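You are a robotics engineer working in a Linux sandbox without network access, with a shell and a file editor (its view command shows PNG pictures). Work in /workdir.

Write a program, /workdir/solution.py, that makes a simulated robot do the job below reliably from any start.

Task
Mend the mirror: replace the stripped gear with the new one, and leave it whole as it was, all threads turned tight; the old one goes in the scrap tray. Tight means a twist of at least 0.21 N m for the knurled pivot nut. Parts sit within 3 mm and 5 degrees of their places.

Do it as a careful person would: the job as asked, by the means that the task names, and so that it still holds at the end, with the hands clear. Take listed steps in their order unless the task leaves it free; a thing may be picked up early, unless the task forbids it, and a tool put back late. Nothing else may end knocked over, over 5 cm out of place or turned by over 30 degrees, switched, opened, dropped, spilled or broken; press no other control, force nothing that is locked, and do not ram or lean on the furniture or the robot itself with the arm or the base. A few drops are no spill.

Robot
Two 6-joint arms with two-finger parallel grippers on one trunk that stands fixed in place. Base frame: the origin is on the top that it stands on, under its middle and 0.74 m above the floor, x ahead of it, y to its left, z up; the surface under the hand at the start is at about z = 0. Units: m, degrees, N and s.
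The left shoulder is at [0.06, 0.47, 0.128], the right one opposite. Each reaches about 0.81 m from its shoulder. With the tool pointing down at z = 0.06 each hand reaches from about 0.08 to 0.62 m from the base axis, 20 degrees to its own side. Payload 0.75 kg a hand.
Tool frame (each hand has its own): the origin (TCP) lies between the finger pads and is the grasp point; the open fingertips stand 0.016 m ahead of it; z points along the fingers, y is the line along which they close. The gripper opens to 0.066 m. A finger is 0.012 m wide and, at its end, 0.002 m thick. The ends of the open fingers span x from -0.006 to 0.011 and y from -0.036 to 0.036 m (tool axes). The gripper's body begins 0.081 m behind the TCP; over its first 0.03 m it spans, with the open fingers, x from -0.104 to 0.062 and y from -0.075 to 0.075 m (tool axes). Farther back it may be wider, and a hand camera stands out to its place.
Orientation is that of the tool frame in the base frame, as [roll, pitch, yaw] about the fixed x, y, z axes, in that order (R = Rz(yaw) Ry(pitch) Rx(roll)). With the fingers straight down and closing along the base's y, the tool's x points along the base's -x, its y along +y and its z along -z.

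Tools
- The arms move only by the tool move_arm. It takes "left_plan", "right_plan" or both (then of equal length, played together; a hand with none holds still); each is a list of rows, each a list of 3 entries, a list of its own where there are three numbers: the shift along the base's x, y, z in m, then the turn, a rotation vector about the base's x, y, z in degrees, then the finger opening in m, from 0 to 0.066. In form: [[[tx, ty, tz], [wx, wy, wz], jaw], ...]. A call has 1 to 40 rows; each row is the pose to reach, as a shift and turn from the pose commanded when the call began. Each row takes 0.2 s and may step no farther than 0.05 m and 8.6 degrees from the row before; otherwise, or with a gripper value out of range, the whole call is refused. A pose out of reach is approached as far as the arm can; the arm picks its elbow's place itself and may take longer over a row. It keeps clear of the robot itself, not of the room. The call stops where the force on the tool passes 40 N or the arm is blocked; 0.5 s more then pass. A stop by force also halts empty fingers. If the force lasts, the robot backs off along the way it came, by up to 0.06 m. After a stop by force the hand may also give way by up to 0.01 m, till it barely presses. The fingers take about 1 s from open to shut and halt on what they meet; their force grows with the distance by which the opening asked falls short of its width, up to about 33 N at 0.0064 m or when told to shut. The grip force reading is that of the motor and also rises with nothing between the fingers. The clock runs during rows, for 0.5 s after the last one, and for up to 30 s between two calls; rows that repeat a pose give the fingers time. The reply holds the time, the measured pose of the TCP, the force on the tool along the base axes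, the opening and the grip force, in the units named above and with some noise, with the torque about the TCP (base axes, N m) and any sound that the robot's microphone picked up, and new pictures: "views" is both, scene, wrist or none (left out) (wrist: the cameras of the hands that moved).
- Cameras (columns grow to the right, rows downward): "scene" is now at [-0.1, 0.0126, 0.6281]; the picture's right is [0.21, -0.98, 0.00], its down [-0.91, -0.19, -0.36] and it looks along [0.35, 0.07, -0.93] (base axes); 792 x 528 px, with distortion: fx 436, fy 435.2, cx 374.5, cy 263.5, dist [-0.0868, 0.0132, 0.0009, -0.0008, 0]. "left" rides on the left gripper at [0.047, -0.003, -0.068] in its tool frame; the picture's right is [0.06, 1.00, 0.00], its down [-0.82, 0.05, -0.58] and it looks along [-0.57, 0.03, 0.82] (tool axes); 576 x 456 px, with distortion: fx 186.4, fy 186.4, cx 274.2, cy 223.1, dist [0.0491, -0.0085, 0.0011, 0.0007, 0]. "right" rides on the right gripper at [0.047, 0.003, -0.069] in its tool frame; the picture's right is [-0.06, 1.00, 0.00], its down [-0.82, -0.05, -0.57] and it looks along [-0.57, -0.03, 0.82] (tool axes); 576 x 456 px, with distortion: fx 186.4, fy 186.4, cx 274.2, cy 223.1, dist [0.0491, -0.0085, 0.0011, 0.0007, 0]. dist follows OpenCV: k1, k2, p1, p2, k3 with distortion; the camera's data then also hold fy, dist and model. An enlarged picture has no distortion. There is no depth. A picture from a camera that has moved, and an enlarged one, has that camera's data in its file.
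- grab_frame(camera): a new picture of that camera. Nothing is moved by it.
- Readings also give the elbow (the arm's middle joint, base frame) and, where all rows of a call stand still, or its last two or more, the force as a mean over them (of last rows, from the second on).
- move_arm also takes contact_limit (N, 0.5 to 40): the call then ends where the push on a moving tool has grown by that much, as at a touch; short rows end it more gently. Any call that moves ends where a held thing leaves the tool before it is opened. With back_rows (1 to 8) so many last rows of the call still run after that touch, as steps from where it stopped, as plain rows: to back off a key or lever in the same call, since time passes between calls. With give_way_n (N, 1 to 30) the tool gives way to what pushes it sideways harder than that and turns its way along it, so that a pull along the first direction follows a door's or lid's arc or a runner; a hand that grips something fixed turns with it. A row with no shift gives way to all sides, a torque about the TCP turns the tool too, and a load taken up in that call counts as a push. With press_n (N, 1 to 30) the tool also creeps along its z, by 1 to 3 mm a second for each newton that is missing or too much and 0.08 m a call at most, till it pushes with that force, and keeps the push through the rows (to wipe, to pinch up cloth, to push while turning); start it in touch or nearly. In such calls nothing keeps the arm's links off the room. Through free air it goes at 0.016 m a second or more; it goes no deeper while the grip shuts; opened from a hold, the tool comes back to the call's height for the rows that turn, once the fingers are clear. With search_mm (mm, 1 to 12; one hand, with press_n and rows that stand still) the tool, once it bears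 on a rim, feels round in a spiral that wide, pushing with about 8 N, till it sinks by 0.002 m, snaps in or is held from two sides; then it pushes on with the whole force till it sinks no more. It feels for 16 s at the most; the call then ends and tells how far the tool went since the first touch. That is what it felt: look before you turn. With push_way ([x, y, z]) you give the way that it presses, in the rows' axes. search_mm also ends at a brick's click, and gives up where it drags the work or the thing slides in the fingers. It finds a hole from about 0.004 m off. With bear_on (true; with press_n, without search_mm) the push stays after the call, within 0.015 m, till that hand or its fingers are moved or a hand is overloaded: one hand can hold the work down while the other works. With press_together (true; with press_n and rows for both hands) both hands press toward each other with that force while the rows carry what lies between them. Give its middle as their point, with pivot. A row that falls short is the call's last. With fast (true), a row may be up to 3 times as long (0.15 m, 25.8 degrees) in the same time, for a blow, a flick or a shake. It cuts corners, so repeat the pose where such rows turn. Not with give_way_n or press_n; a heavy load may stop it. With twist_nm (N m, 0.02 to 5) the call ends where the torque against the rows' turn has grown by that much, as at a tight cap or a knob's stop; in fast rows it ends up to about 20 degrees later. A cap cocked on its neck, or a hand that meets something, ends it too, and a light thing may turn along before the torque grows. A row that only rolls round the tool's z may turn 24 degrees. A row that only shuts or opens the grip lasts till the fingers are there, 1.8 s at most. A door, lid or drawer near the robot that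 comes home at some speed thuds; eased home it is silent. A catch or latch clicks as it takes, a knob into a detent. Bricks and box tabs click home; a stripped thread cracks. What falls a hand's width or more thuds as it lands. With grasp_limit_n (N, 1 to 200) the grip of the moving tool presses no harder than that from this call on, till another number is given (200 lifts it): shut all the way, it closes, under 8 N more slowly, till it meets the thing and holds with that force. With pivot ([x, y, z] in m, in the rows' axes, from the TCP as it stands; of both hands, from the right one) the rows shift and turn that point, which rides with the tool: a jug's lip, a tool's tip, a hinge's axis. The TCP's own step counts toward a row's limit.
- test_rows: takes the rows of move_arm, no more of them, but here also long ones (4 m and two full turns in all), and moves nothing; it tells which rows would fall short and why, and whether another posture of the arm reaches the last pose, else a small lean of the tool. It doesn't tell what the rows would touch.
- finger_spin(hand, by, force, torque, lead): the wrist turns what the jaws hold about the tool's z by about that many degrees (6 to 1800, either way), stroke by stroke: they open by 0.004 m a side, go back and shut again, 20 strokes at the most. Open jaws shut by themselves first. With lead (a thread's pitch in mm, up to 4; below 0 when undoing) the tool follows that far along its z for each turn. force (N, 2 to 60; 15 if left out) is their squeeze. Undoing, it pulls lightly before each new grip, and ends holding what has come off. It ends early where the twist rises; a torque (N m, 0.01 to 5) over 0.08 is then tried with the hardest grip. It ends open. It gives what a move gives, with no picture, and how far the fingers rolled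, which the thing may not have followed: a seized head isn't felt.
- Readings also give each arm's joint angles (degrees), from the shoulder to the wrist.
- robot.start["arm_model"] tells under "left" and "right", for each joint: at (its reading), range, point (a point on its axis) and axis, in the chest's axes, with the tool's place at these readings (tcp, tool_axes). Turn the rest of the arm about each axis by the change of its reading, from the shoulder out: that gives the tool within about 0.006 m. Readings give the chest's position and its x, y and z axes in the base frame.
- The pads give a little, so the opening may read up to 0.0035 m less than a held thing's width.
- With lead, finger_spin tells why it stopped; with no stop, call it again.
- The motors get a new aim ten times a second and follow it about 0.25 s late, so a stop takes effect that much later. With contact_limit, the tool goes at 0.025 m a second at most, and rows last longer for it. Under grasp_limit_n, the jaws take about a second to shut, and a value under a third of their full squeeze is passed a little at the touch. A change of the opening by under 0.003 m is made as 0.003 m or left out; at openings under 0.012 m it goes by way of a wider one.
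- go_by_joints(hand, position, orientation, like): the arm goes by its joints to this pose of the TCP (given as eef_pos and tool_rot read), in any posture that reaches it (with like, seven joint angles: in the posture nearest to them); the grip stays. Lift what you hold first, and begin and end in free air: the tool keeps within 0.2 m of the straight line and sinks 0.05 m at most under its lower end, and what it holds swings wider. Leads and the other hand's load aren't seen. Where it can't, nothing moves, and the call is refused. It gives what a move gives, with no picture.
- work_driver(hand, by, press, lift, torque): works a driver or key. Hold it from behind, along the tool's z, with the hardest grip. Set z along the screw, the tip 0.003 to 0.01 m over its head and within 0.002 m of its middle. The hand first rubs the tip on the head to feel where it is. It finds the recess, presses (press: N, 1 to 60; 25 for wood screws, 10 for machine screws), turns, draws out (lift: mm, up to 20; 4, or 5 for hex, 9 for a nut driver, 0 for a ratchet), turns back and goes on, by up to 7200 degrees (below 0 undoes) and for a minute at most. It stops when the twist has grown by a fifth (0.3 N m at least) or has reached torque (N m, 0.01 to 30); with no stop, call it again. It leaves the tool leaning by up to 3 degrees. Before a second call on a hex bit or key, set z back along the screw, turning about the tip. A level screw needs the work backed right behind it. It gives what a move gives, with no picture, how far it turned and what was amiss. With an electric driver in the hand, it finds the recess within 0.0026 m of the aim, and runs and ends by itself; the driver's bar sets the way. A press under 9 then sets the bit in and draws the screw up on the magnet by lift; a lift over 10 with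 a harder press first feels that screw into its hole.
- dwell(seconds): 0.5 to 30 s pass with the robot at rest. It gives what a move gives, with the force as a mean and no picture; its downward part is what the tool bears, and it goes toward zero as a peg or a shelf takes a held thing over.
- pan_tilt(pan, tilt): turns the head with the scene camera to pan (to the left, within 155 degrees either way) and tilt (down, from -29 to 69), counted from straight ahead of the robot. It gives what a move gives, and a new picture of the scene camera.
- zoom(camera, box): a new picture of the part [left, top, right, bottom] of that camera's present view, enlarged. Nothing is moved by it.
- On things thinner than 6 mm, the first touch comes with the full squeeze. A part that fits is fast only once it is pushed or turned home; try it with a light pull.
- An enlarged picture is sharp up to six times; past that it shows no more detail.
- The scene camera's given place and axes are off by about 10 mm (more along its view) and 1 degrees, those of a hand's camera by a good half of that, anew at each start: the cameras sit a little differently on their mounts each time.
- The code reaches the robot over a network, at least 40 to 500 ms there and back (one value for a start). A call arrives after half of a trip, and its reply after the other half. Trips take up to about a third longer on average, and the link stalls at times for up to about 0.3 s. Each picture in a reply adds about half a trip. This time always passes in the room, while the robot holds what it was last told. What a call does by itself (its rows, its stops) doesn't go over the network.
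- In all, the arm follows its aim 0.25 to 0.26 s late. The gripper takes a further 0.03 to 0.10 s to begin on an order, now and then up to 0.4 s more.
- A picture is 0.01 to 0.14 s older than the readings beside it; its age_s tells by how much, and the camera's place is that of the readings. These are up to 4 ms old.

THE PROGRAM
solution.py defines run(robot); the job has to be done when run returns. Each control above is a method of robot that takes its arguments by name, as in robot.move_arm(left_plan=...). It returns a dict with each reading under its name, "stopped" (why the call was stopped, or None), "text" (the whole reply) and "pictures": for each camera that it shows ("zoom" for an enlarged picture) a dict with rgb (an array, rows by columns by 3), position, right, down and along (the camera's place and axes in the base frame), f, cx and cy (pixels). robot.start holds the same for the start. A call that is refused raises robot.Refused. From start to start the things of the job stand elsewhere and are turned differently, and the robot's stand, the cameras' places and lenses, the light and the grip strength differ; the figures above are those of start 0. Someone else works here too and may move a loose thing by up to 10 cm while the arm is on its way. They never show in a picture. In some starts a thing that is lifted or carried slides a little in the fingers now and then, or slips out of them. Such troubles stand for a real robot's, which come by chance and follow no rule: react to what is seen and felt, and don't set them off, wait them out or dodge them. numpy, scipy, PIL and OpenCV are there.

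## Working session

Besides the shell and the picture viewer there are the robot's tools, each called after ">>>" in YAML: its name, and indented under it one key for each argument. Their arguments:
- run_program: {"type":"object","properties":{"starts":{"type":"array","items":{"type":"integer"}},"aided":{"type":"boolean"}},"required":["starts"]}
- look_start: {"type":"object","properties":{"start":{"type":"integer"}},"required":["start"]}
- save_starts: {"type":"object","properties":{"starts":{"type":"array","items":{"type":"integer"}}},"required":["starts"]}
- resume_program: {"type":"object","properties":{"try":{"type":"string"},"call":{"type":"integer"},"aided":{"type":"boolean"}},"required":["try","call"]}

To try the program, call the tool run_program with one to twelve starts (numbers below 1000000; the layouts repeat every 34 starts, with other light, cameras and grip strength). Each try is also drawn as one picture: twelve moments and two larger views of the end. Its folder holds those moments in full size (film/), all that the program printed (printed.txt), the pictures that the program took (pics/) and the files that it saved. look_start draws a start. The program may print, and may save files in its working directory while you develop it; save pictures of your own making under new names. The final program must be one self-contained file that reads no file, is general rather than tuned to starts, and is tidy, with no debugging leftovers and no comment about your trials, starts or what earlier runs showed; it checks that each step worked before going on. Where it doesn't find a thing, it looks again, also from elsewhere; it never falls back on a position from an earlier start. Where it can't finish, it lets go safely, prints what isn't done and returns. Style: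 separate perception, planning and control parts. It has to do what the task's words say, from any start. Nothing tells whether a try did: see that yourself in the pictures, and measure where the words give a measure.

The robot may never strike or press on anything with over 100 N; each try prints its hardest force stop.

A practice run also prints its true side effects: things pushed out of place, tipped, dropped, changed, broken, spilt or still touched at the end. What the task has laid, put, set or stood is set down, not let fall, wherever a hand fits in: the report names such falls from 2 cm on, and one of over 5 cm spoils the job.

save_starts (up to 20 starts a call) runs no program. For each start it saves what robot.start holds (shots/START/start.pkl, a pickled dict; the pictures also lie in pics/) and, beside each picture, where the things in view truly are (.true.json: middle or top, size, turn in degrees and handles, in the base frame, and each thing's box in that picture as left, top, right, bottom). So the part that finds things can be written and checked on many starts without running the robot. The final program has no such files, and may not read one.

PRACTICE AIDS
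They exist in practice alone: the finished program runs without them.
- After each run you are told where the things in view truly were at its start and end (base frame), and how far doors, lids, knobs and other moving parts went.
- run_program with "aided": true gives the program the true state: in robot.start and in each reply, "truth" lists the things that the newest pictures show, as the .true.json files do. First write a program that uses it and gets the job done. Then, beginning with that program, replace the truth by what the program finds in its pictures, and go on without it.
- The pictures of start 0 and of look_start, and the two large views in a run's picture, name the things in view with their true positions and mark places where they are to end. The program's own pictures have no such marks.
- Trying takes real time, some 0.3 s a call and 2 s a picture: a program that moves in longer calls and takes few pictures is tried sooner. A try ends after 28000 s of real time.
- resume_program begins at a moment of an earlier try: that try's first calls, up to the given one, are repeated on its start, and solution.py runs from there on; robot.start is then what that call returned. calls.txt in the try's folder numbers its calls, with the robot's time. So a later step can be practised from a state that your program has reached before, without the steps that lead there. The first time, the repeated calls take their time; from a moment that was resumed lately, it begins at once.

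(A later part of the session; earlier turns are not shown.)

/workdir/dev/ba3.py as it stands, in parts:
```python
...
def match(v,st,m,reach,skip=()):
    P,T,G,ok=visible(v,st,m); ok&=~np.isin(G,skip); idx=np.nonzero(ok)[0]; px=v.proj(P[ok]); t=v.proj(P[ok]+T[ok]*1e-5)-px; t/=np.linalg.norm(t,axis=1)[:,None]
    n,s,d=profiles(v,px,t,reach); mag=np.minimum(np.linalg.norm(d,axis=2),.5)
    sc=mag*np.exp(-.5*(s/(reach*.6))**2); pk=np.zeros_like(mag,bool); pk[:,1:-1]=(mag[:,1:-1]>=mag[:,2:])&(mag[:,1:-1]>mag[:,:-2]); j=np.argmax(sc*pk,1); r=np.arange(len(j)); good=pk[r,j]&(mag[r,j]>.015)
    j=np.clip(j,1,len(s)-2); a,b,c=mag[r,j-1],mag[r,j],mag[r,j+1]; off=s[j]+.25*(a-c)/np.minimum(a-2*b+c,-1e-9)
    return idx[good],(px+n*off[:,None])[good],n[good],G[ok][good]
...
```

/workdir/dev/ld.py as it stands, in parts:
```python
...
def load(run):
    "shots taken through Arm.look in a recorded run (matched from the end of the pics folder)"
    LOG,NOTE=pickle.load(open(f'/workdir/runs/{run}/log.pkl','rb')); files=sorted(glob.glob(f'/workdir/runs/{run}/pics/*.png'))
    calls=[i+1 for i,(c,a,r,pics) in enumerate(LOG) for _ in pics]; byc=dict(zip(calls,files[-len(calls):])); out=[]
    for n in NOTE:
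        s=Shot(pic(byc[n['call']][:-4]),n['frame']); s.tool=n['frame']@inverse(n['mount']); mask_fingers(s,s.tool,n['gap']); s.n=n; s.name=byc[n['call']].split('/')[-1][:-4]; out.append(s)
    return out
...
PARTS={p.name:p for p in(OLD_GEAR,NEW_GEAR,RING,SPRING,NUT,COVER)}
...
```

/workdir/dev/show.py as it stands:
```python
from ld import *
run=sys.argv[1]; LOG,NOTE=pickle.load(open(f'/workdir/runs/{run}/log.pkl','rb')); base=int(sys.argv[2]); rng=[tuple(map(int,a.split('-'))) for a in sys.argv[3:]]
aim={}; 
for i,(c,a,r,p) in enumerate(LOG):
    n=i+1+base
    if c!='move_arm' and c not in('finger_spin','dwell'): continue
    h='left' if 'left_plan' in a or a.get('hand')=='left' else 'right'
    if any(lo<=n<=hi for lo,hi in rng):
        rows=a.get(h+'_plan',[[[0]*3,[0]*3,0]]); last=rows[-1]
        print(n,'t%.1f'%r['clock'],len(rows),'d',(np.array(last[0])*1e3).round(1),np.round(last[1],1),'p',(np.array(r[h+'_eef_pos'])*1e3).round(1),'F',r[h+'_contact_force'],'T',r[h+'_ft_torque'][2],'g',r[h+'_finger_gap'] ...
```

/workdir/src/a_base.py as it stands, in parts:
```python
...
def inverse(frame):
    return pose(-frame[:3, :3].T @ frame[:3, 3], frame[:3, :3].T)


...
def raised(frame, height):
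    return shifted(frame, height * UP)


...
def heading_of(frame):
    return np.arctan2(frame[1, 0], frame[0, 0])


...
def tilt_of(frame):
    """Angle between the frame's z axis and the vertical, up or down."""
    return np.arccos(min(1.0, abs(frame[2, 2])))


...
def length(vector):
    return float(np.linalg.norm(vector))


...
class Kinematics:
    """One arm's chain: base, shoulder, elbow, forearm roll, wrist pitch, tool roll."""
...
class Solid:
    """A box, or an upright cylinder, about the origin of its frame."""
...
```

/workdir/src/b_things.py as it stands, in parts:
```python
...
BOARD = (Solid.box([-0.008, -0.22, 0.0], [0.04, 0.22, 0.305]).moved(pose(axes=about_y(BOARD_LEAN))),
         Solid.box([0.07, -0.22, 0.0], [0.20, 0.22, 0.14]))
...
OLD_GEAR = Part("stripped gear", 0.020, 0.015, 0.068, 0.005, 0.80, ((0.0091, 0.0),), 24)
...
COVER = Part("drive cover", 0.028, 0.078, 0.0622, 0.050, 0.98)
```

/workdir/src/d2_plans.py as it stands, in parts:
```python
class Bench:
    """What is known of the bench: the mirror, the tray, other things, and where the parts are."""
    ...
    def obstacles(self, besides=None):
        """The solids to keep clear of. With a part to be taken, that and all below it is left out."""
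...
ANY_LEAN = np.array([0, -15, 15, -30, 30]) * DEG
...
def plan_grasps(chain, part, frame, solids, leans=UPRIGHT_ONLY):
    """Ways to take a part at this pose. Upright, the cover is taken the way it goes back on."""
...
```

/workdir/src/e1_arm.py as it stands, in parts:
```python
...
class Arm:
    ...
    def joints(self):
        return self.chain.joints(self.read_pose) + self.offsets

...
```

```bash
cd /workdir && cat dev/ld.py dev/mock.py; for s in 18 52 9; do echo "=== $s"; grep -n "==\|spot \|TROUBLE\|offsets" runs/027_start$s/notes.txt | head -60; done
```

```text
"""load src modules into one namespace + dev helpers"""
import glob,json,pickle,sys,time
for _f in sorted(glob.glob('/workdir/src/*.py')): exec(compile(open(_f).read(),_f,'exec'))
np.set_printoptions(precision=4,suppress=True,linewidth=180)
def pic(path):
    j=json.load(open(path+'.json')); j['rgb']=cv2.imread(path+'.png')[:,:,::-1].copy(); return j
def rpy(v): return Rotation.from_euler('xyz',v,degrees=True).as_matrix()
def canvas(shot,scale=1,gamma=.7):
    im=(255*(shot.rgb/255.)**gamma).astype(np.uint8); im[~shot.free]=im[~shot.free]//2+np.array([60,0,60],np.uint8)
    return cv2.resize(im,None,fx=scale,fy=scale,interpolation=cv2.INTER_CUBIC)
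def dots(im,px,scale=1,col=(0,255,0),r=1):
    for p in px:
        if abs(p).max()<5000: cv2.circle(im,tuple(np.round(((p+.5)*scale-.5)*16).astype(int).tolist()),int(16*r),col,-1,cv2.LINE_AA,4)
    return im
def sheet(ims,cols,path='/tmp/m.png',labels=None):
    h=max(i.shape[0] for i in ims); w=max(i.shape[1] for i in ims); rows=-(-len(ims)//cols); S=np.zeros((rows*h,cols*w,3),np.uint8)
    for k,i in enumerate(ims):
        if labels: cv2.putText(i,str(labels[k]),(4,14),cv2.FONT_HERSHEY_SIMPLEX,.45,(0,255,255),1,cv2.LINE_AA)
        S[k//cols*h:k//cols*h+i.shape[0],k%cols*w:k%cols*w+i.shape[1]]=i
    cv2.imwrite(path,S[:,:,::-1])
def fmt(d): return '%s deg %s mm'%(np.degrees(d[:3]).round(2),(d[3:]*1e3).round(1))
def load(run):
    "shots taken through Arm.look in a recorded run (matched from the end of the pics folder)"
    LOG,NOTE=pickle.load(open(f'/workdir/runs/{run}/log.pkl','rb')); files=sorted(glob.glob(f'/workdir/runs/{run}/pics/*.png'))
    calls=[i+1 for i,(c,a,r,pics) in enumerate(LOG) for _ in pics]; byc=dict(zip(calls,files[-len(calls):])); out=[]
    for n in NOTE:
        s=Shot(pic(byc[n['call']][:-4]),n['frame']); s.tool=n['frame']@inverse(n['mount']); mask_fingers(s,s.tool,n['gap']); s.n=n; s.name=byc[n['call']].split('/')[-1][:-4]; out.append(s)
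    return out
def overlay(s,outline_of,frame,scale=1):
    O,px,n=visible_edges(s,outline_of,frame); im=canvas(s,scale)
    if len(O):
        off,st=s.edges_near(px,n,O[:,6],2); ok=(st>.02)&(abs(off)<1.2); dots(im,px[ok],scale); dots(im,px[~ok],scale,(255,0,0))
    return im
PARTS={p.name:p for p in(OLD_GEAR,NEW_GEAR,RING,SPRING,NUT,COVER)}
def by_call(run,base=0): return {s.n['call']+base:s for s in load(run)}
QUIET=[False]
def note(*a,quiet=False):
    if not QUIET[0] and not quiet: print('  ',*[('%.2f/%d'%(x.support,x.seen) if isinstance(x,Fit) else '' if isinstance(x,np.ndarray) else '%.4f'%x if isinstance(x,float) else x) for x in a],end='')
"""kinematic mock: whole job with perception replaced by truth; finds planning dead ends. usage: mock.py k0 k1 (k<20: known layouts, else random)"""
exec(open('/workdir/dev/ld.py').read())
VERB=[False]; LOGS=[]
def note(*a,quiet=False):
    if a[0]=='TROUBLE': LOGS.append('%s: %s'%(STEP[0],a[1]))
STEP=['']
def mark(job,name,index=0): STEP[0]=name
def layout(k):
    if k<20: return pickle.load(open('/workdir/dev/layouts.pkl','rb'))[k]
    r=np.random.default_rng(k)
    while True:
        if r.random()<.5: m=upright([r.choice([.135,.135,.185,.115]),r.choice([0,.1,.1,.2,.05,.15,.25]),0],-np.pi/2)
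        else: m=upright([r.choice([.115,.165,.215,.265]),r.choice([-.05,-.1,-.15,-.2,-.25,0]),0],np.pi/2)
        tray=m@upright([r.uniform(.25,.43),r.uniform(-.13,.13),0],r.uniform(-40,40)*DEG); gear=m@upright([r.uniform(-.27,.16),r.uniform(-.14,.14),0])
        board=m@upright([r.uniform(-.08,.09),r.uniform(.13,.29),0],np.pi/2+r.uniform(-20,20)*DEG)
        if heading_of(m)>0: board=m@upright([r.uniform(-.08,.09),m[0,3]+r.uniform(.08,.2),0],np.pi/2+r.uniform(-20,20)*DEG)
        sol=[*ROBOT_BODY,*(s.moved(m) for s in MIRROR_BODY),*(s.moved(board) for s in BOARD)]; g=gear[:3,3]
        fl=place(tray,grid([-.065,0,.065],[-.05,0,.05],[.014]))
        if min(s.distance(g+.007*UP) for s in sol+[TRAY.moved(tray)])<.045 or min(s.distance(fl).min() for s in sol)<.01 or min(g[0],tray[0,3])<0.0: continue
        if min(s.moved(board).distance(place(m,grid([-.11,0,.1,.27],[-.06,.06],[.01,.1]))).min() for s in BOARD)<.03: continue
        if HEAD.moved(m).distance(tray[:3,3]+.1*UP)<.035: continue
        sh=Kinematics(1 if heading_of(m)<0 else -1).shoulder
        if length((m[:3,3]-sh)[:2])>.5 or length((tray[:3,3]-sh*[1,-1,1])[:2])>.45 or length((g-sh)[:2])>.5: continue
        return m,tray,gear,board
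REAL=dict(spot_mirror=spot_mirror,spot_board=spot_board)
class W: pass
class Robot:
    class Refused(Exception): pass
    def __init__(s):
        s.cmd={'left':hanging([.33,.44,.3],np.pi),'right':hanging([.3,-.47,.32],np.pi)}; s.gap={'left':.066,'right':.066}; s.held={}; s.calls=0; s.worst=(1,''); s.start=s.reply(); s.rows=0
    def reply(s):
        s.calls+=1; r={'stopped':None,'clock':0,'pictures':{k:None for k in('left','right','scene','zoom')}}
        for h,p in s.cmd.items():
            r.update({h+'_eef_pos':p[:3,3],h+'_tool_rot':Rotation.from_matrix(p[:3,:3]).as_euler('xyz',degrees=True),h+'_finger_gap':s.gap[h],h+'_joint angles':np.zeros(7),h+'_contact_force':np.zeros(3),h+'_ft_torque':np.zeros(3)})
        return r
    def __getattr__(s,n): return lambda **a:s.reply()
    def move_arm(s,**a):
        h='left' if 'left_plan' in a else 'right'; K=Kinematics(1 if h=='left' else -1); c0=s.cmd[h]; P=[]; prev=np.zeros(6)
        for t,w,j in a[h+'_plan']:
            d=np.r_[np.array(w)*DEG,t]; roll=abs(unit(turn_vector(turn(d[:3])@turn(prev[:3]).T))@c0[:3,2])>.99
            if length(d[3:]-prev[3:])>.05 or length(turn_vector(turn(d[:3])@turn(prev[:3]).T))>(24 if roll else 8.6)*DEG: raise s.Refused('row too long')
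            prev=d; P.append(K.joints(nudged(c0,d))); s.rows+=1
        s.cmd[h]=tool=K.tool(P[-1])
        if length((tool-nudged(c0,d))[:3,3])>.002: LOGS.append('%s: short by %.3f'%(STEP[0],length((tool-nudged(c0,d))[:3,3])))
        if h in s.held:
            p,g=s.held[h]; W.parts[p]=tool@g
            if j>0: del s.held[h]; W.parts[p]=W.settle(p,W.parts[p]); s.gap[h]=j
        elif j==0:
            p=min(W.parts,key=lambda p:length(place(W.parts[p],(p.grip_height+.016)*UP)-tool[:3,3])); s.held[h]=(p,inverse(tool)@W.parts[p]); s.gap[h]=2*p.radius-.001
        else: s.gap[h]=j
        sol=[*ROBOT_BODY,*(x.moved(W.m) for x in MIRROR_BODY if x in(HEAD,BRACKET,SAIL,PLATE)),*(x.moved(W.tray) for x in TRAY_WALLS),*([] if W.board is None else (x.moved(W.board) for x in BOARD))]
        P=P[::2]+P[-1:]; room=clearances(K,P,hand_points(s.gap[h]),sol).min()
        if room<s.worst[0]: s.worst=(room,STEP[0])
        return s.reply()
def floor_of(p,f):
    l=inverse(W.m)@f
    if length((l-p.mounted)[:2,3])<.004 and not(p is OLD_GEAR and W.on(COVER)): return p.seat
    if W.on(COVER) and length((l-COVER.mounted)[:2,3])<.03: return .1402
    if TRAY.moved(W.tray).distance(f[:3,3]*[1,1,0]+.01*UP)<0: return .004
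    return 0.
W.on=lambda p:length((inverse(W.m)@W.parts[p]-p.mounted)[:3,3])<.004
W.settle=lambda p,f:levelled(f,floor_of(p,f))
class Shot:
    def __init__(s,*a): s.frame=np.eye(4)
    given_frame=staticmethod(lambda p:np.eye(4))
    def mask_out(s,*a): pass
    def within(s,f): s.tool=f; return s
Arm.look=lambda s,points=None:Shot(); Arm.calibrate_camera=lambda s:True; Arm.aim_for=lambda s,j,m=0:s.chain.tool(j); Arm.anchor=lambda s:(setattr(s,'aim',s.read_pose),setattr(s,'anchored',True))
zoom_box=lambda *a:None; Hand.level_by=lambda s,seen,*a:seen
spot_mirror=lambda *a:W.m; spot_board=lambda *a:W.board; spot_tray=lambda *a:W.tray
find_mirror=fit_mirror=lambda *a:Fit(W.m,.9,200); find_part=lambda shot,p,*a,**k:Fit(W.parts[p],.9,200); spot_likely_places=lambda shot,p,*a:[W.parts[p][:3,3]]
fit_held=lambda shot,p,g:Fit(inverse(shot.tool)@W.parts[p],.9,200); height_on_post=lambda shot,m,p:p.seat if W.on(p) else None
def spot_bare_table(shot,solids):
    x0,x1=(-.085,.7) if heading_of(W.m)<0 else(-.4,W.m[0,3]+.225); eye=np.array([-.1,0,.628]); around=np.vstack([circle(r,0,8)[:,:3] for r in(.015,.032)]); P=(WORK_AREA[:,None]+around).reshape(-1,3)
    hid=np.any([s.grown(.012).hides(eye,P) for s in solids if s.top<.6],0).reshape(len(WORK_AREA),-1); off=((P[:,0]<x0)|(P[:,0]>x1)).reshape(len(WORK_AREA),-1)
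    return np.where((off&~hid).any(1),-1,~hid.any(1))
def feel_down(s,goal,h=0):
    f=s.pose@s.grip; d=f[2,3]-s.load.radius*np.sin(tilt_of(f))-(.127 if s.load is NUT and floor_of(NUT,f)>.1 else floor_of(s.load,f)); s.line_to(raised(s.pose,-min(d,s.pose[2,3]-goal[2,3]))); return s.pose[2,3]-goal[2,3]
Hand.feel_down=feel_down
def unscrew(s,height,may_be_loose):
    h=s.hand; lo,hi=plan_strokes(h.chain,h.pose,s.bench.obstacles(NUT)); W.info.append('stroke %.0f'%np.degrees(hi-lo)); s.regrip_nut(hi,height,200); h.roll_to(lo)
def screw_on(s):
    h=s.hand; lo,hi=plan_strokes(h.chain,h.pose,s.bench.obstacles()); h.roll_to(hi); s.bench.mounted.append(NUT); s.regrip_nut(lo,NUT.seat,18)
Fitter.unscrew=unscrew; Fitter.screw_on=screw_on; Fitter.press_cover=lambda s:None
def trial(k):
    W.m,W.tray,gear,W.board=layout(k); W.parts={p:W.m@p.mounted for p in(OLD_GEAR,RING,SPRING,NUT,COVER)}; W.parts[NEW_GEAR]=gear; W.info=[]; LOGS.clear()
    r=Robot(); t0=time.time(); job=Repair(r); import io,contextlib; o=io.StringIO()
    with contextlib.redirect_stdout(o): job.carry_out()
    ok=o.getvalue().startswith('The mirror'); I=inverse(W.m)
    print(k,'OK ' if ok else 'BAD',W.m[:2,3].round(2),'tray',(I@W.tray)[:2,3].round(2),'gear',(I@gear)[:2,3].round(2),'calls',r.calls,'rows',r.rows,'room %.0f'%(r.worst[0]*1e3),r.worst[1][:18],*W.info,'%.0fs'%(time.time()-t0),list(dict.fromkeys(LOGS)) or '',flush=True)
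    return job
if __name__=='__main__':
    for a in sys.argv[1:]:
        for k in(range(*map(int,a.split(':'))) if ':' in a else [int(a)]): trial(k)
=== 18
1:== look over the bench call 2 t 0.0
4:[11] spot mirror [0.2, 0.6]
5:[11] spot board [0.45, 0.87]
6:[11] spot tray 0.9683
8:[16] offsets [1.0, -0.2, -0.2, -2.4, -0.0, 0.1]
10:[18] offsets [1.0, -0.2, -0.2, -2.5, 0.2, 0.2]
11:[19] spot tray 0.9683
13:== take off the drive cover call 20 t 30.0
18:[27] TROUBLE the drive cover slipped from the fingers
24:[43] spot tray 0.9683
32:== take off the pivot nut call 55 t 88.4
50:[113] spot tray 0.9682
58:== take off the pivot spring call 125 t 207.1
62:[134] spot tray 0.9682
89:== take off the thrust ring call 176 t 278.2
93:[185] spot tray 0.9682
101:== take off the stripped gear call 197 t 314.1
105:[208] spot tray 0.9681
113:== put on the new gear call 220 t 359.1
150:== put on the thrust ring call 269 t 418.1
181:== put on the pivot spring call 310 t 468.5
186:[322] spot tray 0.9682
222:== put on the pivot nut call 374 t 565.9
267:== put on the drive cover call 495 t 747.3
290:== lay the stripped gear in the scrap tray call 558 t 831.1
294:[570] spot tray 0.9678
295:[570] TROUBLE there is no room on the table for the stripped gear
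296:[573] spot tray 0.9678
297:[573] TROUBLE there is no room on the table for the stripped gear
298:[576] spot tray 0.9678
299:[576] TROUBLE there is no room on the table for the stripped gear
300:[579] spot tray 0.9679
301:[579] TROUBLE there is no room on the table for the stripped gear
302:[582] spot tray 0.9678
303:[582] TROUBLE there is no room on the table for the stripped gear
304:[585] spot tray 0.9679
305:[585] TROUBLE there is no room on the table for the stripped gear
306:[588] spot tray 0.9679
=== 52
1:== look over the bench call 2 t 0.0
4:[11] spot mirror [0.19, 0.84]
5:[11] spot board [0.47, 0.92]
6:[11] spot tray 0.9686
8:[16] offsets [1.1, -0.4, -0.1, -2.5, -0.0, -0.5]
10:[18] offsets [1.1, -0.4, -0.0, -2.6, 0.2, -0.5]
11:[19] spot tray 0.9678
13:== take off the drive cover call 20 t 27.4
18:[28] spot tray 0.9680
27:== take off the pivot nut call 41 t 56.8
45:[102] spot tray 0.9678
53:== take off the pivot spring call 114 t 172.2
57:[124] spot tray 0.9684
65:== take off the thrust ring call 136 t 201.4
69:[146] spot tray 0.9684
77:== take off the stripped gear call 158 t 231.3
81:[167] spot tray 0.9636
89:== put on the new gear call 179 t 271.3
127:== put on the thrust ring call 227 t 323.3
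158:== put on the pivot spring call 269 t 371.0
187:== put on the pivot nut call 311 t 415.7
234:== put on the drive cover call 436 t 592.2
255:== lay the stripped gear in the scrap tray call 478 t 644.1
259:[488] spot tray 0.9678
260:[488] TROUBLE there is no room on the table for the stripped gear
262:[491] TROUBLE the stripped gear slipped from the fingers
268:[507] spot tray 0.9678
269:[507] TROUBLE there is no room on the table for the stripped gear
270:[510] spot tray 0.9678
271:[510] TROUBLE there is no room on the table for the stripped gear
272:[513] spot tray 0.9678
273:[513] TROUBLE there is no room on the table for the stripped gear
274:[516] spot tray 0.9684
275:[516] TROUBLE there is no room on the table for the stripped gear
276:[519] spot tray 0.9680
=== 9
1:== look over the bench call 2 t 0.0
4:[11] spot mirror [0.23, 0.82]
5:[11] spot board [0.48, 0.87]
6:[11] spot tray 0.9689
8:[16] offsets [-1.0, -0.4, 0.2, -0.3, 2.7, 2.3]
10:[18] offsets [-1.0, -0.4, 0.2, -0.1, 3.0, 2.3]
11:[19] spot tray 0.9700
13:== take off the drive cover call 24 t 33.2
18:[33] spot tray 0.9700
26:== take off the pivot nut call 45 t 63.9
44:[103] TROUBLE the pivot nut slipped from the fingers
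56:[125] spot tray 0.9700
64:== take off the pivot spring call 137 t 203.2
68:[146] spot tray 0.9703
77:== take off the thrust ring call 159 t 229.6
81:[167] TROUBLE the thrust ring slipped from the fingers
88:[182] spot tray 0.9700
96:== take off the stripped gear call 194 t 275.5
100:[203] spot tray 0.9703
108:== put on the new gear call 215 t 317.4
145:== put on the thrust ring call 264 t 366.6
175:== put on the pivot spring call 303 t 416.4
203:== put on the pivot nut call 341 t 456.3
208:[352] TROUBLE the pivot nut slipped from the fingers
253:== put on the drive cover call 464 t 625.8
275:== lay the stripped gear in the scrap tray call 503 t 672.8
279:[513] spot tray 0.9700
287:[525] TROUBLE no hand can get at the stripped gear
294:[541] spot tray 0.9700
302:[553] TROUBLE no hand can get at the stripped gear
307:[569] spot tray 0.9700
315:[581] TROUBLE no hand can get at the stripped gear
320:[598] spot tray 0.9700
329:[611] TROUBLE no hand can get at the stripped gear
336:[627] spot tray 0.9700
343:[638] TROUBLE no hand can get at the stripped gear
352:[657] spot tray 0.9700
360:[669] TROUBLE no hand can get at the stripped gear
```

```bash
cd /workdir && cat > dev/t_hand.py <<'E'
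exec(open('/workdir/dev/ld.py').read())
def bench_of(run,call):
    d=pickle.loads(pickle.load(open(f'/workdir/runs/{run}/states.pkl','rb'))[call]); b=Bench()
    b.mirror,b.tray,b.clutter,b.table=d['mirror'],d['tray'],[Solid(*s) for s in d['clutter']],d['table'].astype(int)
    b.mounted=[PARTS[n] for n in d['mounted']]; b.lying={PARTS[n]:f for n,f in d['lying'].items()}
    return b,d
if __name__=='__main__':
  L=pickle.load(open('/workdir/dev/layouts.pkl','rb'))
  for run,call,k in (('027_start18',558,18),('027_start52',478,18),('027_start9',503,9)):
    b,d=bench_of(run,call); m,tray,gear,board=L[k]
    est=b.clutter[1].frame@inverse(BOARD[1].frame)
    print(run,'mirror',b.mirror[:3,3],np.degrees(heading_of(b.mirror)),'true',m[:3,3],'board',est[:3,3],np.degrees(heading_of(est)),'true',board[:3,3],np.degrees(heading_of(board)),'tray',b.tray[:3,3])
    top=b.mirror@raised(COVER.mounted,COVER.height); R=Kinematics(-1)
    print(' top',top[:3,3],'reach',length((top[:3,3]-R.shoulder)[:2]))
    for name,sol in (('all',[s for s in b.obstacles() if s.top>top[2,3]+.008]),('noboard',[s for s in b.obstacles() if s.top>top[2,3]+.008 and s not in b.clutter]),('none',[])):
        c=plan_grasps(R,OLD_GEAR,top,sol,ANY_LEAN)[:3]; print(' ',name,[(round(x.room,4),np.degrees(R.joints(x.tool)).round(0).tolist(),round(np.degrees(tilt_of(x.tool)))) for x in c])
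  for k in range(20):
    m,tray,gear,board=L[k]; print(k,m[:2,3].round(3),round(np.degrees(heading_of(m))),'tray',tray[:2,3].round(3),round(np.degrees(heading_of(tray))),'gear',gear[:2,3].round(3),'board',None if board is None else (board[:2,3].round(3),round(np.degrees(heading_of(board)))))
E
python3 dev/t_hand.py
```

```text
027_start18 mirror [0.1367 0.1022 0.    ] -91.75922333720015 true [0.135 0.101 0.   ] board [0.2679 0.1182 0.    ] 8.472214343969618 true [0.275 0.101 0.   ] 14.000000000000007 tray [ 0.0606 -0.2084  0.    ]
 top [0.1365 0.0861 0.1402] reach 0.5613560606789728
  all [(np.float64(-1.0), [98.0, 88.0, 11.0, -125.0, 119.0, 81.0], 55), (np.float64(-1.0), [98.0, 66.0, 11.0, -57.0, 121.0, -84.0], 55), (np.float64(-1.0), [98.0, 66.0, 11.0, -57.0, 121.0, 96.0], 55)]
  noboard [(np.float64(-1.0), [98.0, 88.0, 11.0, -125.0, 119.0, 81.0], 55), (np.float64(-1.0), [98.0, 66.0, 11.0, -57.0, 121.0, -84.0], 55), (np.float64(-1.0), [98.0, 66.0, 11.0, -57.0, 121.0, 96.0], 55)]
  none [(np.float64(-1.0), [98.0, 88.0, 11.0, -125.0, 119.0, 81.0], 55), (np.float64(-1.0), [98.0, 66.0, 11.0, -57.0, 121.0, -84.0], 55), (np.float64(-1.0), [98.0, 66.0, 11.0, -57.0, 121.0, 96.0], 55)]
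027_start52 mirror [0.1371 0.1024 0.0002] -90.62175000286702 true [0.135 0.101 0.   ] board [0.2671 0.1221 0.    ] 5.8817621297839064 true [0.275 0.101 0.   ] 14.000000000000007 tray [ 0.0649 -0.2001  0.    ]
 top [0.1368 0.0865 0.1404] reach 0.5617330298094886
  all [(np.float64(-1.0), [64.0, 62.0, 68.0, 120.0, 109.0, 54.0], 55), (np.float64(-1.0), [64.0, 37.0, 64.0, 56.0, 80.0, 82.0], 55), (np.float64(-1.0), [62.0, 57.0, 70.0, 111.0, 104.0, 54.0], 65)]
  noboard [(np.float64(-1.0), [64.0, 62.0, 68.0, 120.0, 109.0, 54.0], 55), (np.float64(-1.0), [64.0, 37.0, 64.0, 56.0, 80.0, 82.0], 55), (np.float64(-1.0), [62.0, 57.0, 70.0, 111.0, 104.0, 54.0], 65)]
  none [(np.float64(-1.0), [64.0, 62.0, 68.0, 120.0, 109.0, 54.0], 55), (np.float64(-1.0), [64.0, 37.0, 64.0, 56.0, 80.0, 82.0], 55), (np.float64(-1.0), [62.0, 57.0, 70.0, 111.0, 104.0, 54.0], 65)]
027_start9 mirror [0.1198 0.1033 0.0001] -88.09808979502658 true [0.135 0.101 0.   ] board [0.2599 0.1223 0.    ] 1.6521401772995632 true [0.275 0.131 0.   ] -2.0000000000000027 tray [ 0.0605 -0.2303  0.    ]
 top [0.1204 0.0871 0.1403] reach 0.560365533995983
  all [(np.float64(-1.0), [86.0, 68.0, 11.0, -11.0, 155.0, -13.0], 55), (np.float64(-1.0), [86.0, 87.0, 11.0, -170.0, 152.0, 12.0], 55), (np.float64(-1.0), [86.0, 84.0, 11.0, -166.0, 160.0, 15.0], 65)]
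  noboard [(np.float64(-1.0), [86.0, 68.0, 11.0, -11.0, 155.0, -13.0], 55), (np.float64(-1.0), [86.0, 87.0, 11.0, -170.0, 152.0, 12.0], 55), (np.float64(-1.0), [86.0, 84.0, 11.0, -166.0, 160.0, 15.0], 65)]
  none [(np.float64(-1.0), [86.0, 68.0, 11.0, -11.0, 155.0, -13.0], 55), (np.float64(-1.0), [86.0, 87.0, 11.0, -170.0, 152.0, 12.0], 55), (np.float64(-1.0), [86.0, 84.0, 11.0, -166.0, 160.0, 15.0], 65)]
0 [0.135 0.101] -90 tray [ 0.227 -0.158] -59 gear [0.078 0.246] board (array([ 0.365, -0.029]), 6)
1 [0.135 0.101] -90 tray [ 0.121 -0.213] -113 gear [0.274 0.071] board (array([0.425, 0.131]), 18)
2 [0.135 0.001] -90 tray [ 0.245 -0.322] -58 gear [0.051 0.201] board (array([0.275, 0.041]), 18)
3 [0.135 0.101] -90 tray [ 0.256 -0.154] -88 gear [0.193 0.251] board (array([ 0.425, -0.049]), 18)
4 [0.135 0.101] -90 tray [ 0.042 -0.235] -127 gear [0.036 0.257] board (array([0.445, 0.071]), 6)
5 [ 0.165 -0.151] 90 tray [0.111 0.131] 118 gear [ 0.135 -0.347] board (array([-0.105, -0.131]), -174)
6 [ 0.165 -0.101] 90 tray [0.191 0.214] 119 gear [ 0.092 -0.332] board (array([-0.145,  0.009]), -166)
7 [0.135 0.101] -90 tray [ 0.008 -0.208] -93 gear [0.022 0.25 ] board (array([0.355, 0.171]), -10)
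8 [0.135 0.101] -90 tray [ 0.254 -0.197] -125 gear [0.046 0.266] board (array([0.275, 0.141]), 18)
9 [0.135 0.101] -90 tray [ 0.077 -0.231] -97 gear [0.202 0.24 ] board (array([0.275, 0.131]), -2)
10 [ 0.115 -0.051] 90 tray [0.228 0.267] 109 gear [ 0.05 -0.22] board (array([-0.095, -0.091]), 178)
11 [ 0.215 -0.151] 90 tray [0.14  0.223] 59 gear [ 0.331 -0.145] board (array([-0.095, -0.261]), 178)
12 [0.135 0.201] -90 tray [ 0.141 -0.206] -101 gear [0.046 0.147] board (array([0.375, 0.241]), 14)
13 [0.135 0.101] -90 tray [ 0.127 -0.229] -115 gear [0.072 0.251] board (array([0.335, 0.021]), 14)
14 [ 0.165 -0.101] 90 tray [0.119 0.241] 66 gear [0.273 0.048] board (array([-0.095, -0.041]), 178)
15 [0.135 0.001] -90 tray [ 0.068 -0.271] -107 gear [0.201 0.241] board (array([ 0.355, -0.099]), 14)
16 [ 0.215 -0.151] 90 tray [0.141 0.27 ] 112 gear [ 0.252 -0.404] board None
17 [ 0.165 -0.101] 90 tray [0.06  0.265] 73 gear [ 0.288 -0.309] board (array([-0.125, -0.061]), 174)
18 [0.135 0.101] -90 tray [ 0.061 -0.199] -108 gear [0.18  0.366] board (array([0.275, 0.101]), 14)
19 [ 0.165 -0.251] 90 tray [0.126 0.136] 91 gear [ 0.257 -0.347] board (array([-0.135, -0.121]), -174)
```

```bash
cd /workdir && ls runs/027_start9 runs/027_start9/film | head -40; ls shots/18 shots/18/pics
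```

```text
runs/027_start9:
calls.txt
film
film.png
log.pkl
notes.txt
pics
printed.txt
solution.py
states.pkl

runs/027_start9/film:
00_0s.png
01_40s.png
02_72s.png
03_131s.png
04_206s.png
05_295s.png
06_403s.png
07_557s.png
08_688s.png
09_829s.png
10_947s.png
11_1102s.png
shots/18:
pics
start.pkl

shots/18/pics:
000_left.json
000_left.png
000_left.true.json
000_right.json
000_right.png
000_right.true.json
000_scene.json
000_scene.png
000_scene.true.json
```

```bash
cd /workdir && sed -n 275,303p runs/027_start9/notes.txt | cut -c1-220; python3 dev/show.py 027_start9 0 513-526 | cut -c1-250
```

```text
== lay the stripped gear in the scrap tray call 503 t 672.8
[505] find stripped gear 0.73/144 [ 0.   0.  -0.2] deg [0.4 1.2 0.5] mm
[507] find stripped gear 0.78/144 [0.  0.  0.1] deg [ 0.  -0.9  0. ] mm
[512] load stripped gear 0.76/123 [ -0.   -0.  -14.5] deg [-1.1  0.1 -0.5] mm
[513] spot tray 0.9700
[515] load stripped gear 0.75/122 [ -0.   -0.  -15.3] deg [ 0.  0. -0.] mm
[518] feel 33.4000 -0.7000 3.4000
[519] feel 30.8000 -0.9000 1.8000
[520] feel 28.2000 -0.1000 3.4000
[521] feel 25.7000 0.3000 2.4000
[522] feel 23.1000 2.9000 14.3000
[522] rest stripped gear 0.0020
[525] TROUBLE no hand can get at the stripped gear
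[530] search stripped gear 0.17/144 [0.  0.  1.9] deg [-26.5 -21.7   3.1] mm [ 0.0653 -0.233   0.    ]
[530] search stripped gear 0.31/116 [-3.4 -3.5 90.4] deg [-33.7  10.1 -12.4] mm [ 0.0653 -0.233   0.    ]
[531] search stripped gear 0.71/144 [ 0.   0.  14.9] deg [ 0.8 -0.4  1.4] mm [-0.061   0.1423  0.    ]
[533] find stripped gear 0.74/144 [ 0.  0. 15.] deg [ 0.1 -0.9  1.6] mm
[535] find stripped gear 0.77/144 [0.  0.  0.1] deg [-0.4 -1.   0.2] mm
[540] load stripped gear 0.68/125 [0.1 0.3 0.2] deg [-0.3  0.  -0.1] mm
[541] spot tray 0.9700
[543] load stripped gear 0.71/126 [-0.1 -0.1  0.1] deg [-0.  0.  0.] mm
[546] feel 33.7000 -0.9000 2.9000
[547] feel 31.1000 -0.6000 3.1000
[548] feel 28.5000 -1.6000 3.2000
[549] feel 25.9000 0.1000 7.3000
[550] feel 23.4000 2.7000 12.6000
[550] rest stripped gear 0.0020
[553] TROUBLE no hand can get at the stripped gear
[558] search stripped gear 0.68/144 [ 0.   0.  -0.1] deg [-2.8  0.2  1.5] mm [-0.0557  0.1423  0.    ]
514 t704.8 14 d [   5.9 -159.8   15.7] [ -1.1  -2.1 -19.9] p [-60.5 126.9  58.7] F [-0.7, -2.0, 0.1] T -0.02 g 0.0385 32.5 roll -37.3  
516 t707.0 7 d [  0.1  -0.1 -18.1] [ -0.4  -1.  -15.3] p [-59.2 126.8  39.8] F [-0.1, -0.6, -1.2] T -0.04 g 0.0385 32.9 roll -52.8  
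517 t708.1 3 d [-0.3 -0.2 -9.6] [-0.1  0.  -0.1] p [-60.5 127.1  30.6] F [-0.4, 0.9, -1.6] T -0.07 g 0.0385 32.6 roll -52.9  
518 t708.9 1 d [ 2.3  2.2 -8.1] [ 0.8 -0.3  0.2] p [-59.5 127.1  27.3] F [0.0, -0.5, 3.4] T 0.02 g 0.0385 33.0 roll -52.5  
519 t709.7 1 d [-2.1 -1.9 -0.9] [-0.3  0.2 -0.2] p [-59.3 127.6  24.5] F [1.4, 3.6, 1.8] T -0.06 g 0.0385 32.4 roll -52.8  
520 t710.4 1 d [ 0.7  2.4 -4.2] [ 0.3 -0.4 -0.2] p [-59.6 126.7  22.8] F [-0.1, -0.9, 3.4] T 0.08 g 0.0385 32.8 roll -52.8  
521 t711.2 1 d [ 0.2 -2.8 -0.9] [-0.3  0.4  0.5] p [-59.8 127.4  20.6] F [1.1, 3.0, 2.4] T -0.05 g 0.0385 32.6 roll -52.8  
522 t712.2 1 d [ 1.2  2.3 -4.2] [ 0.3 -0.2 -0.1] p [-60.2 126.2  20.6] F [1.2, 2.3, 14.3] T 0.02 g 0.0385 33.0 roll -52.8  
523 t713.0 1 d [-2.3 -3.   8.3] [-0.9  0.4 -0.2] p [-60.1 126.1  20.6] F [0.9, 2.7, -0.2] T -0.04 g 0.0385 32.4 roll -53.0  
524 t714.0 1 d [0. 0. 0.] [0. 0. 0.] p [-60.1 126.   20.6] F [0.1, 0.1, -0.4] T -0.05 g 0.0485 0.0 roll -53.0  
525 t715.9 7 d [ 0.3  0.3 30.2] [-0.1 -0.  -0.1] p [-60.  125.8  50.7] F [-0.4, -0.8, -2.5] T -0.04 g 0.0485 0.0 roll -52.8  
```

View /workdir/runs/027_start9/film/09_829s.png

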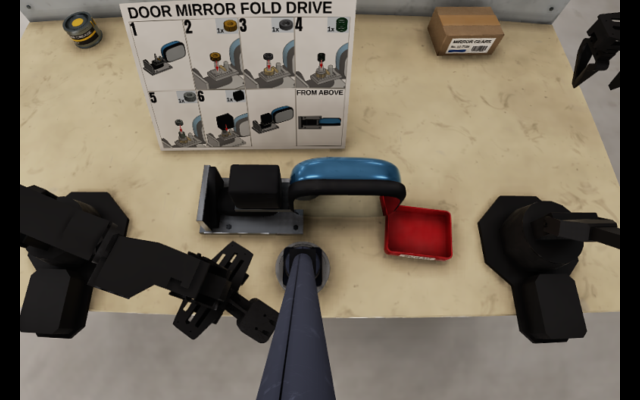

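```bash
cd /workdir && echo 10; grep -v "feel\|stroke\|\] run\|tighten" runs/027_start10/notes.txt | sed -n 10,60p | cut -c1-200; echo 11; grep -B14 -A3 "askew" runs/027_start11/notes.txt | grep -v feel | cut -c1-200;  echo 14; grep -B14 -A3 "askew" runs/027_start14/notes.txt | grep -v feel | cut -c1-200
```

```text
10
[18] offsets [-0.1, -0.1, -0.8, -0.3, -1.0, 1.0]
[19] spot tray 0.9619
[20] search new gear 0.95/144 [ 0.  0. 17.] deg [-0.7 -0.1  1.2] mm [ 0.0576 -0.2223  0.    ]
== take off the drive cover call 20 t 29.9
[22] sight post  0.81/247 [ 0.  0. -0.] deg [-0.1 -0.1  0.2] mm
[22] on post drive cover 1.2687 0.0000
[28] SOUND pop
[29] load drive cover 0.92/164 [ 0.1  0.5 -0. ] deg [-0.6 -0.2 -0.5] mm
[30] spot tray 0.9621
[32] load drive cover 1.00/164 [ 0.  -0.   0.1] deg [-0.  -0.  -0.1] mm
[39] rest drive cover 0.0014
== take off the pivot nut call 42 t 61.9
[45] sight post  0.69/601 [-0.4  0.2 -0. ] deg [-0.1  0.9  1.2] mm
[45] coil 0.0000
[45] on post pivot nut 1.1128 0.0000
[90] pull 0.0002 -19.9000
[98] pull -0.0000 -21.2000
[105] pull 0.0048 -6.1000
[107] load pivot nut 0.67/157 [ 0.   0.1 -0. ] deg [ 0.2 -0.3 -1.3] mm
[108] spot tray 0.9616
[110] load pivot nut 0.65/157 [ 0.2  0.8 -0.1] deg [-0.  -0.   0.1] mm
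[117] rest pivot nut 0.0005
== take off the pivot spring call 120 t 191.4
[123] sight post  0.77/617 [-0.1 -0.1 -0. ] deg [-0.1 -0.3  0.6] mm
[123] coil 1.0000
[128] load pivot spring 0.73/119 [ 0.4 -2.6  0.3] deg [-1.9 -0.1  0.7] mm
[129] spot tray 0.9616
[131] load pivot spring 0.73/119 [-0.  -0.1 -0. ] deg [-0.  0. -0.] mm
[138] rest pivot spring 0.0025
== take off the thrust ring call 141 t 220.3
[144] sight post  0.77/636 [-0.1  0.  -0. ] deg [-0.1 -0.3  0.2] mm
[144] on post thrust ring 1.1455 0.0000
[151] load thrust ring 0.78/162 [ 0.  -0.6  0. ] deg [-1.  -0.  -0.2] mm
[152] spot tray 0.9616
[154] load thrust ring 0.73/162 [-0.1  0.  -0. ] deg [-0.1 -0.   0.1] mm
[161] rest thrust ring 0.0011
== take off the stripped gear call 164 t 252.4
[167] sight post  0.77/632 [-0.  -0.1  0. ] deg [ 0.5 -0.1 -0.3] mm
[167] on post stripped gear 1.0439 0.0000
[173] load stripped gear 0.75/127 [ 0.1 -0.2 -4.8] deg [-1.5 -0.  -0.3] mm
[174] spot tray 0.9616
[175] DROP stripped gear near [ 0.015 -0.028  0.168]
[176] TROUBLE the stripped gear slipped from the fingers
[181] sight post  0.78/632 [ 0.1  0.  -0.1] deg [-0.2  0.6 -0.1] mm
[181] on post stripped gear 1.0750 0.0000
[181] FELL stripped gear true [0.001 0.009 0.074] size [0.04, 0.04, 0.015] found post
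[184] sight post  0.75/631 [-0.   0.   0.1] deg [0.1 0.  0. ] mm
[184] on post stripped gear 1.0750 0.0000
[189] load stripped gear 0.75/126 [ 0.2 -0.1 -1.8] deg [-0.6 -0.1 -0.2] mm
[190] spot tray 0.9616
[192] load stripped gear 0.82/126 [0.  0.1 0. ] deg [ 0.1  0.  -0. ] mm
11
== put on the drive cover call 554 t 809.8
[556] find drive cover 1.00/124 [ 0.   0.  -0.1] deg [ 0.4 -1.  -0.2] mm
[558] find drive cover 0.99/192 [ 0.  0. -0.] deg [-0.7 -0.1  0.3] mm
[564] load drive cover 1.00/102 [-0.1  0.1  0.1] deg [ 0.3 -0.1 13.6] mm
[566] load drive cover 1.00/103 [-0.  0.  0.] deg [ 0.1  0.  -0. ] mm
[566] square [-0.1 -0.3 -0. ] deg [ 0.4  0.2 13.2] mm
[567] spot tray 0.9727
[569] load drive cover 1.00/103 [ 0.1 -0.   0. ] deg [-0.  -0.1 -0. ] mm
[576] rest drive cover 0.0003
[579] TROUBLE the drive cover sat askew in the fingers
[583] find drive cover 1.00/124 [ 0.  0. -0.] deg [ 0.7 -1.3 -0.5] mm
[585] find drive cover 1.00/124 [ 0.  0. -0.] deg [-0.4  0.4  0.5] mm
[590] load drive cover 0.99/164 [-0.   0.3  0. ] deg [-0.5  0.  -0.5] mm
14
[537] find drive cover 1.00/192 [0. 0. 0.] deg [ 0.5 -1.7 -1.3] mm
[539] find drive cover 1.00/192 [ 0.  0. -0.] deg [-0.1  0.9  0.6] mm
[544] load drive cover 0.99/166 [0.  0.5 0.1] deg [-0.1  0.  -0.7] mm
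[546] load drive cover 0.96/168 [-0.   0.9  0.1] deg [0.9 0.  6.1] mm
[546] square [-0.1 -1.3 -0. ] deg [-0.7  0.1  6. ] mm
[547] spot tray 0.9714
[549] load drive cover 1.00/169 [-0.  -0.1  0. ] deg [-0.1  0.  -0.1] mm
[557] rest drive cover -0.0003
[560] TROUBLE the drive cover sat askew in the fingers
[564] find drive cover 1.00/192 [0.  0.  0.1] deg [ 1.8 -1.  -1.3] mm
[566] find drive cover 1.00/192 [ 0.   0.  -0.1] deg [-1.3  0.1  0.7] mm
[571] load drive cover 1.00/166 [ 0.1  0.4 -0.1] deg [-0.4  0.  -0.7] mm
```

```bash
cd /workdir && grep -h "\] find \|\] search \|in tray" runs/02[357]_start*/notes.txt | grep -v "find mirror" | python3 -c "
import sys,re,numpy as np,collections
D=collections.defaultdict(list)
for l in sys.stdin:
    m=re.match(r'\[\d+\] (find|search|in tray) ?([a-z ]*?) ?(\d\.\d\d)/(\d+) \[(.*?)\] deg \[(.*?)\] mm',l)
    if not m: continue
    r=np.array(m[5].split(),float); t=np.array(m[6].split(),float)
    if abs(r[:2]).max()<.05 and float(m[3])>.55: D[m[1],m[2]].append(t[2])
for k,v in sorted(D.items()): print(k,len(v),np.percentile(v,[0,2,10,50,90,98,100]).round(1))
"; grep -h "\] rest " runs/02[357]_start*/notes.txt | awk '{print $(NF-1),$NF}' | python3 -c "
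import sys,numpy as np,collections
D=collections.defaultdict(list)
for l in sys.stdin: a,b=l.split(); D[a].append(float(b)*1e3)
for k,v in D.items(): print(k,len(v),np.percentile(v,[0,2,10,50,90,98,100]).round(1))"
```

```text
('find', 'drive cover') 34 [-40.4 -33.5 -12.7   0.1   0.7   3.    7.2]
('find', 'new gear') 38 [-1.  -0.6 -0.2  0.9  1.5  2.6  2.8]
('find', 'pivot nut') 37 [-1.6 -1.5 -0.8  0.6  3.5  5.3  7.9]
('find', 'pivot spring') 32 [-2.3 -1.9 -1.3  0.9  1.8  2.6  3.3]
('find', 'stripped gear') 37 [-5.2 -4.8 -1.5  0.2  1.9  9.3 10.3]
('find', 'thrust ring') 30 [-1.3 -1.2 -1.   0.1  3.3  4.6  4.8]
('in tray', '') 7 [-4.4 -4.1 -3.  -0.2  4.3  7.   7.7]
('search', 'drive cover') 11 [-53.6 -47.1 -20.9 -15.    5.8   7.2   7.6]
('search', 'new gear') 16 [-2.  -1.9 -1.3  0.4  4.8  8.7  9.3]
('search', 'pivot nut') 5 [-3.8 -3.5 -2.2  0.4  1.6  1.9  2. ]
('search', 'pivot spring') 4 [-14.7 -14.7 -14.7 -11.4  -1.6   0.6   1.2]
('search', 'stripped gear') 9 [-4.5 -3.6 -0.2  1.4  3.6  9.2 10.6]
('search', 'thrust ring') 3 [2.7 2.7 2.7 2.7 4.4 4.7 4.8]
cover 28 [-0.6 -0.5 -0.4  0.4  1.4  1.7  1.9]
nut 32 [-1.4 -1.2 -0.2  0.8  3.5  4.2  5.1]
spring 36 [-13.3  -7.8  -3.8   0.2   3.3   4.9   5.7]
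ring 26 [-1.2 -0.8  0.2  1.3  3.3  3.8  3.9]
gear 62 [-6.4 -4.9 -0.6  1.8  4.3  4.8  5.4]
```

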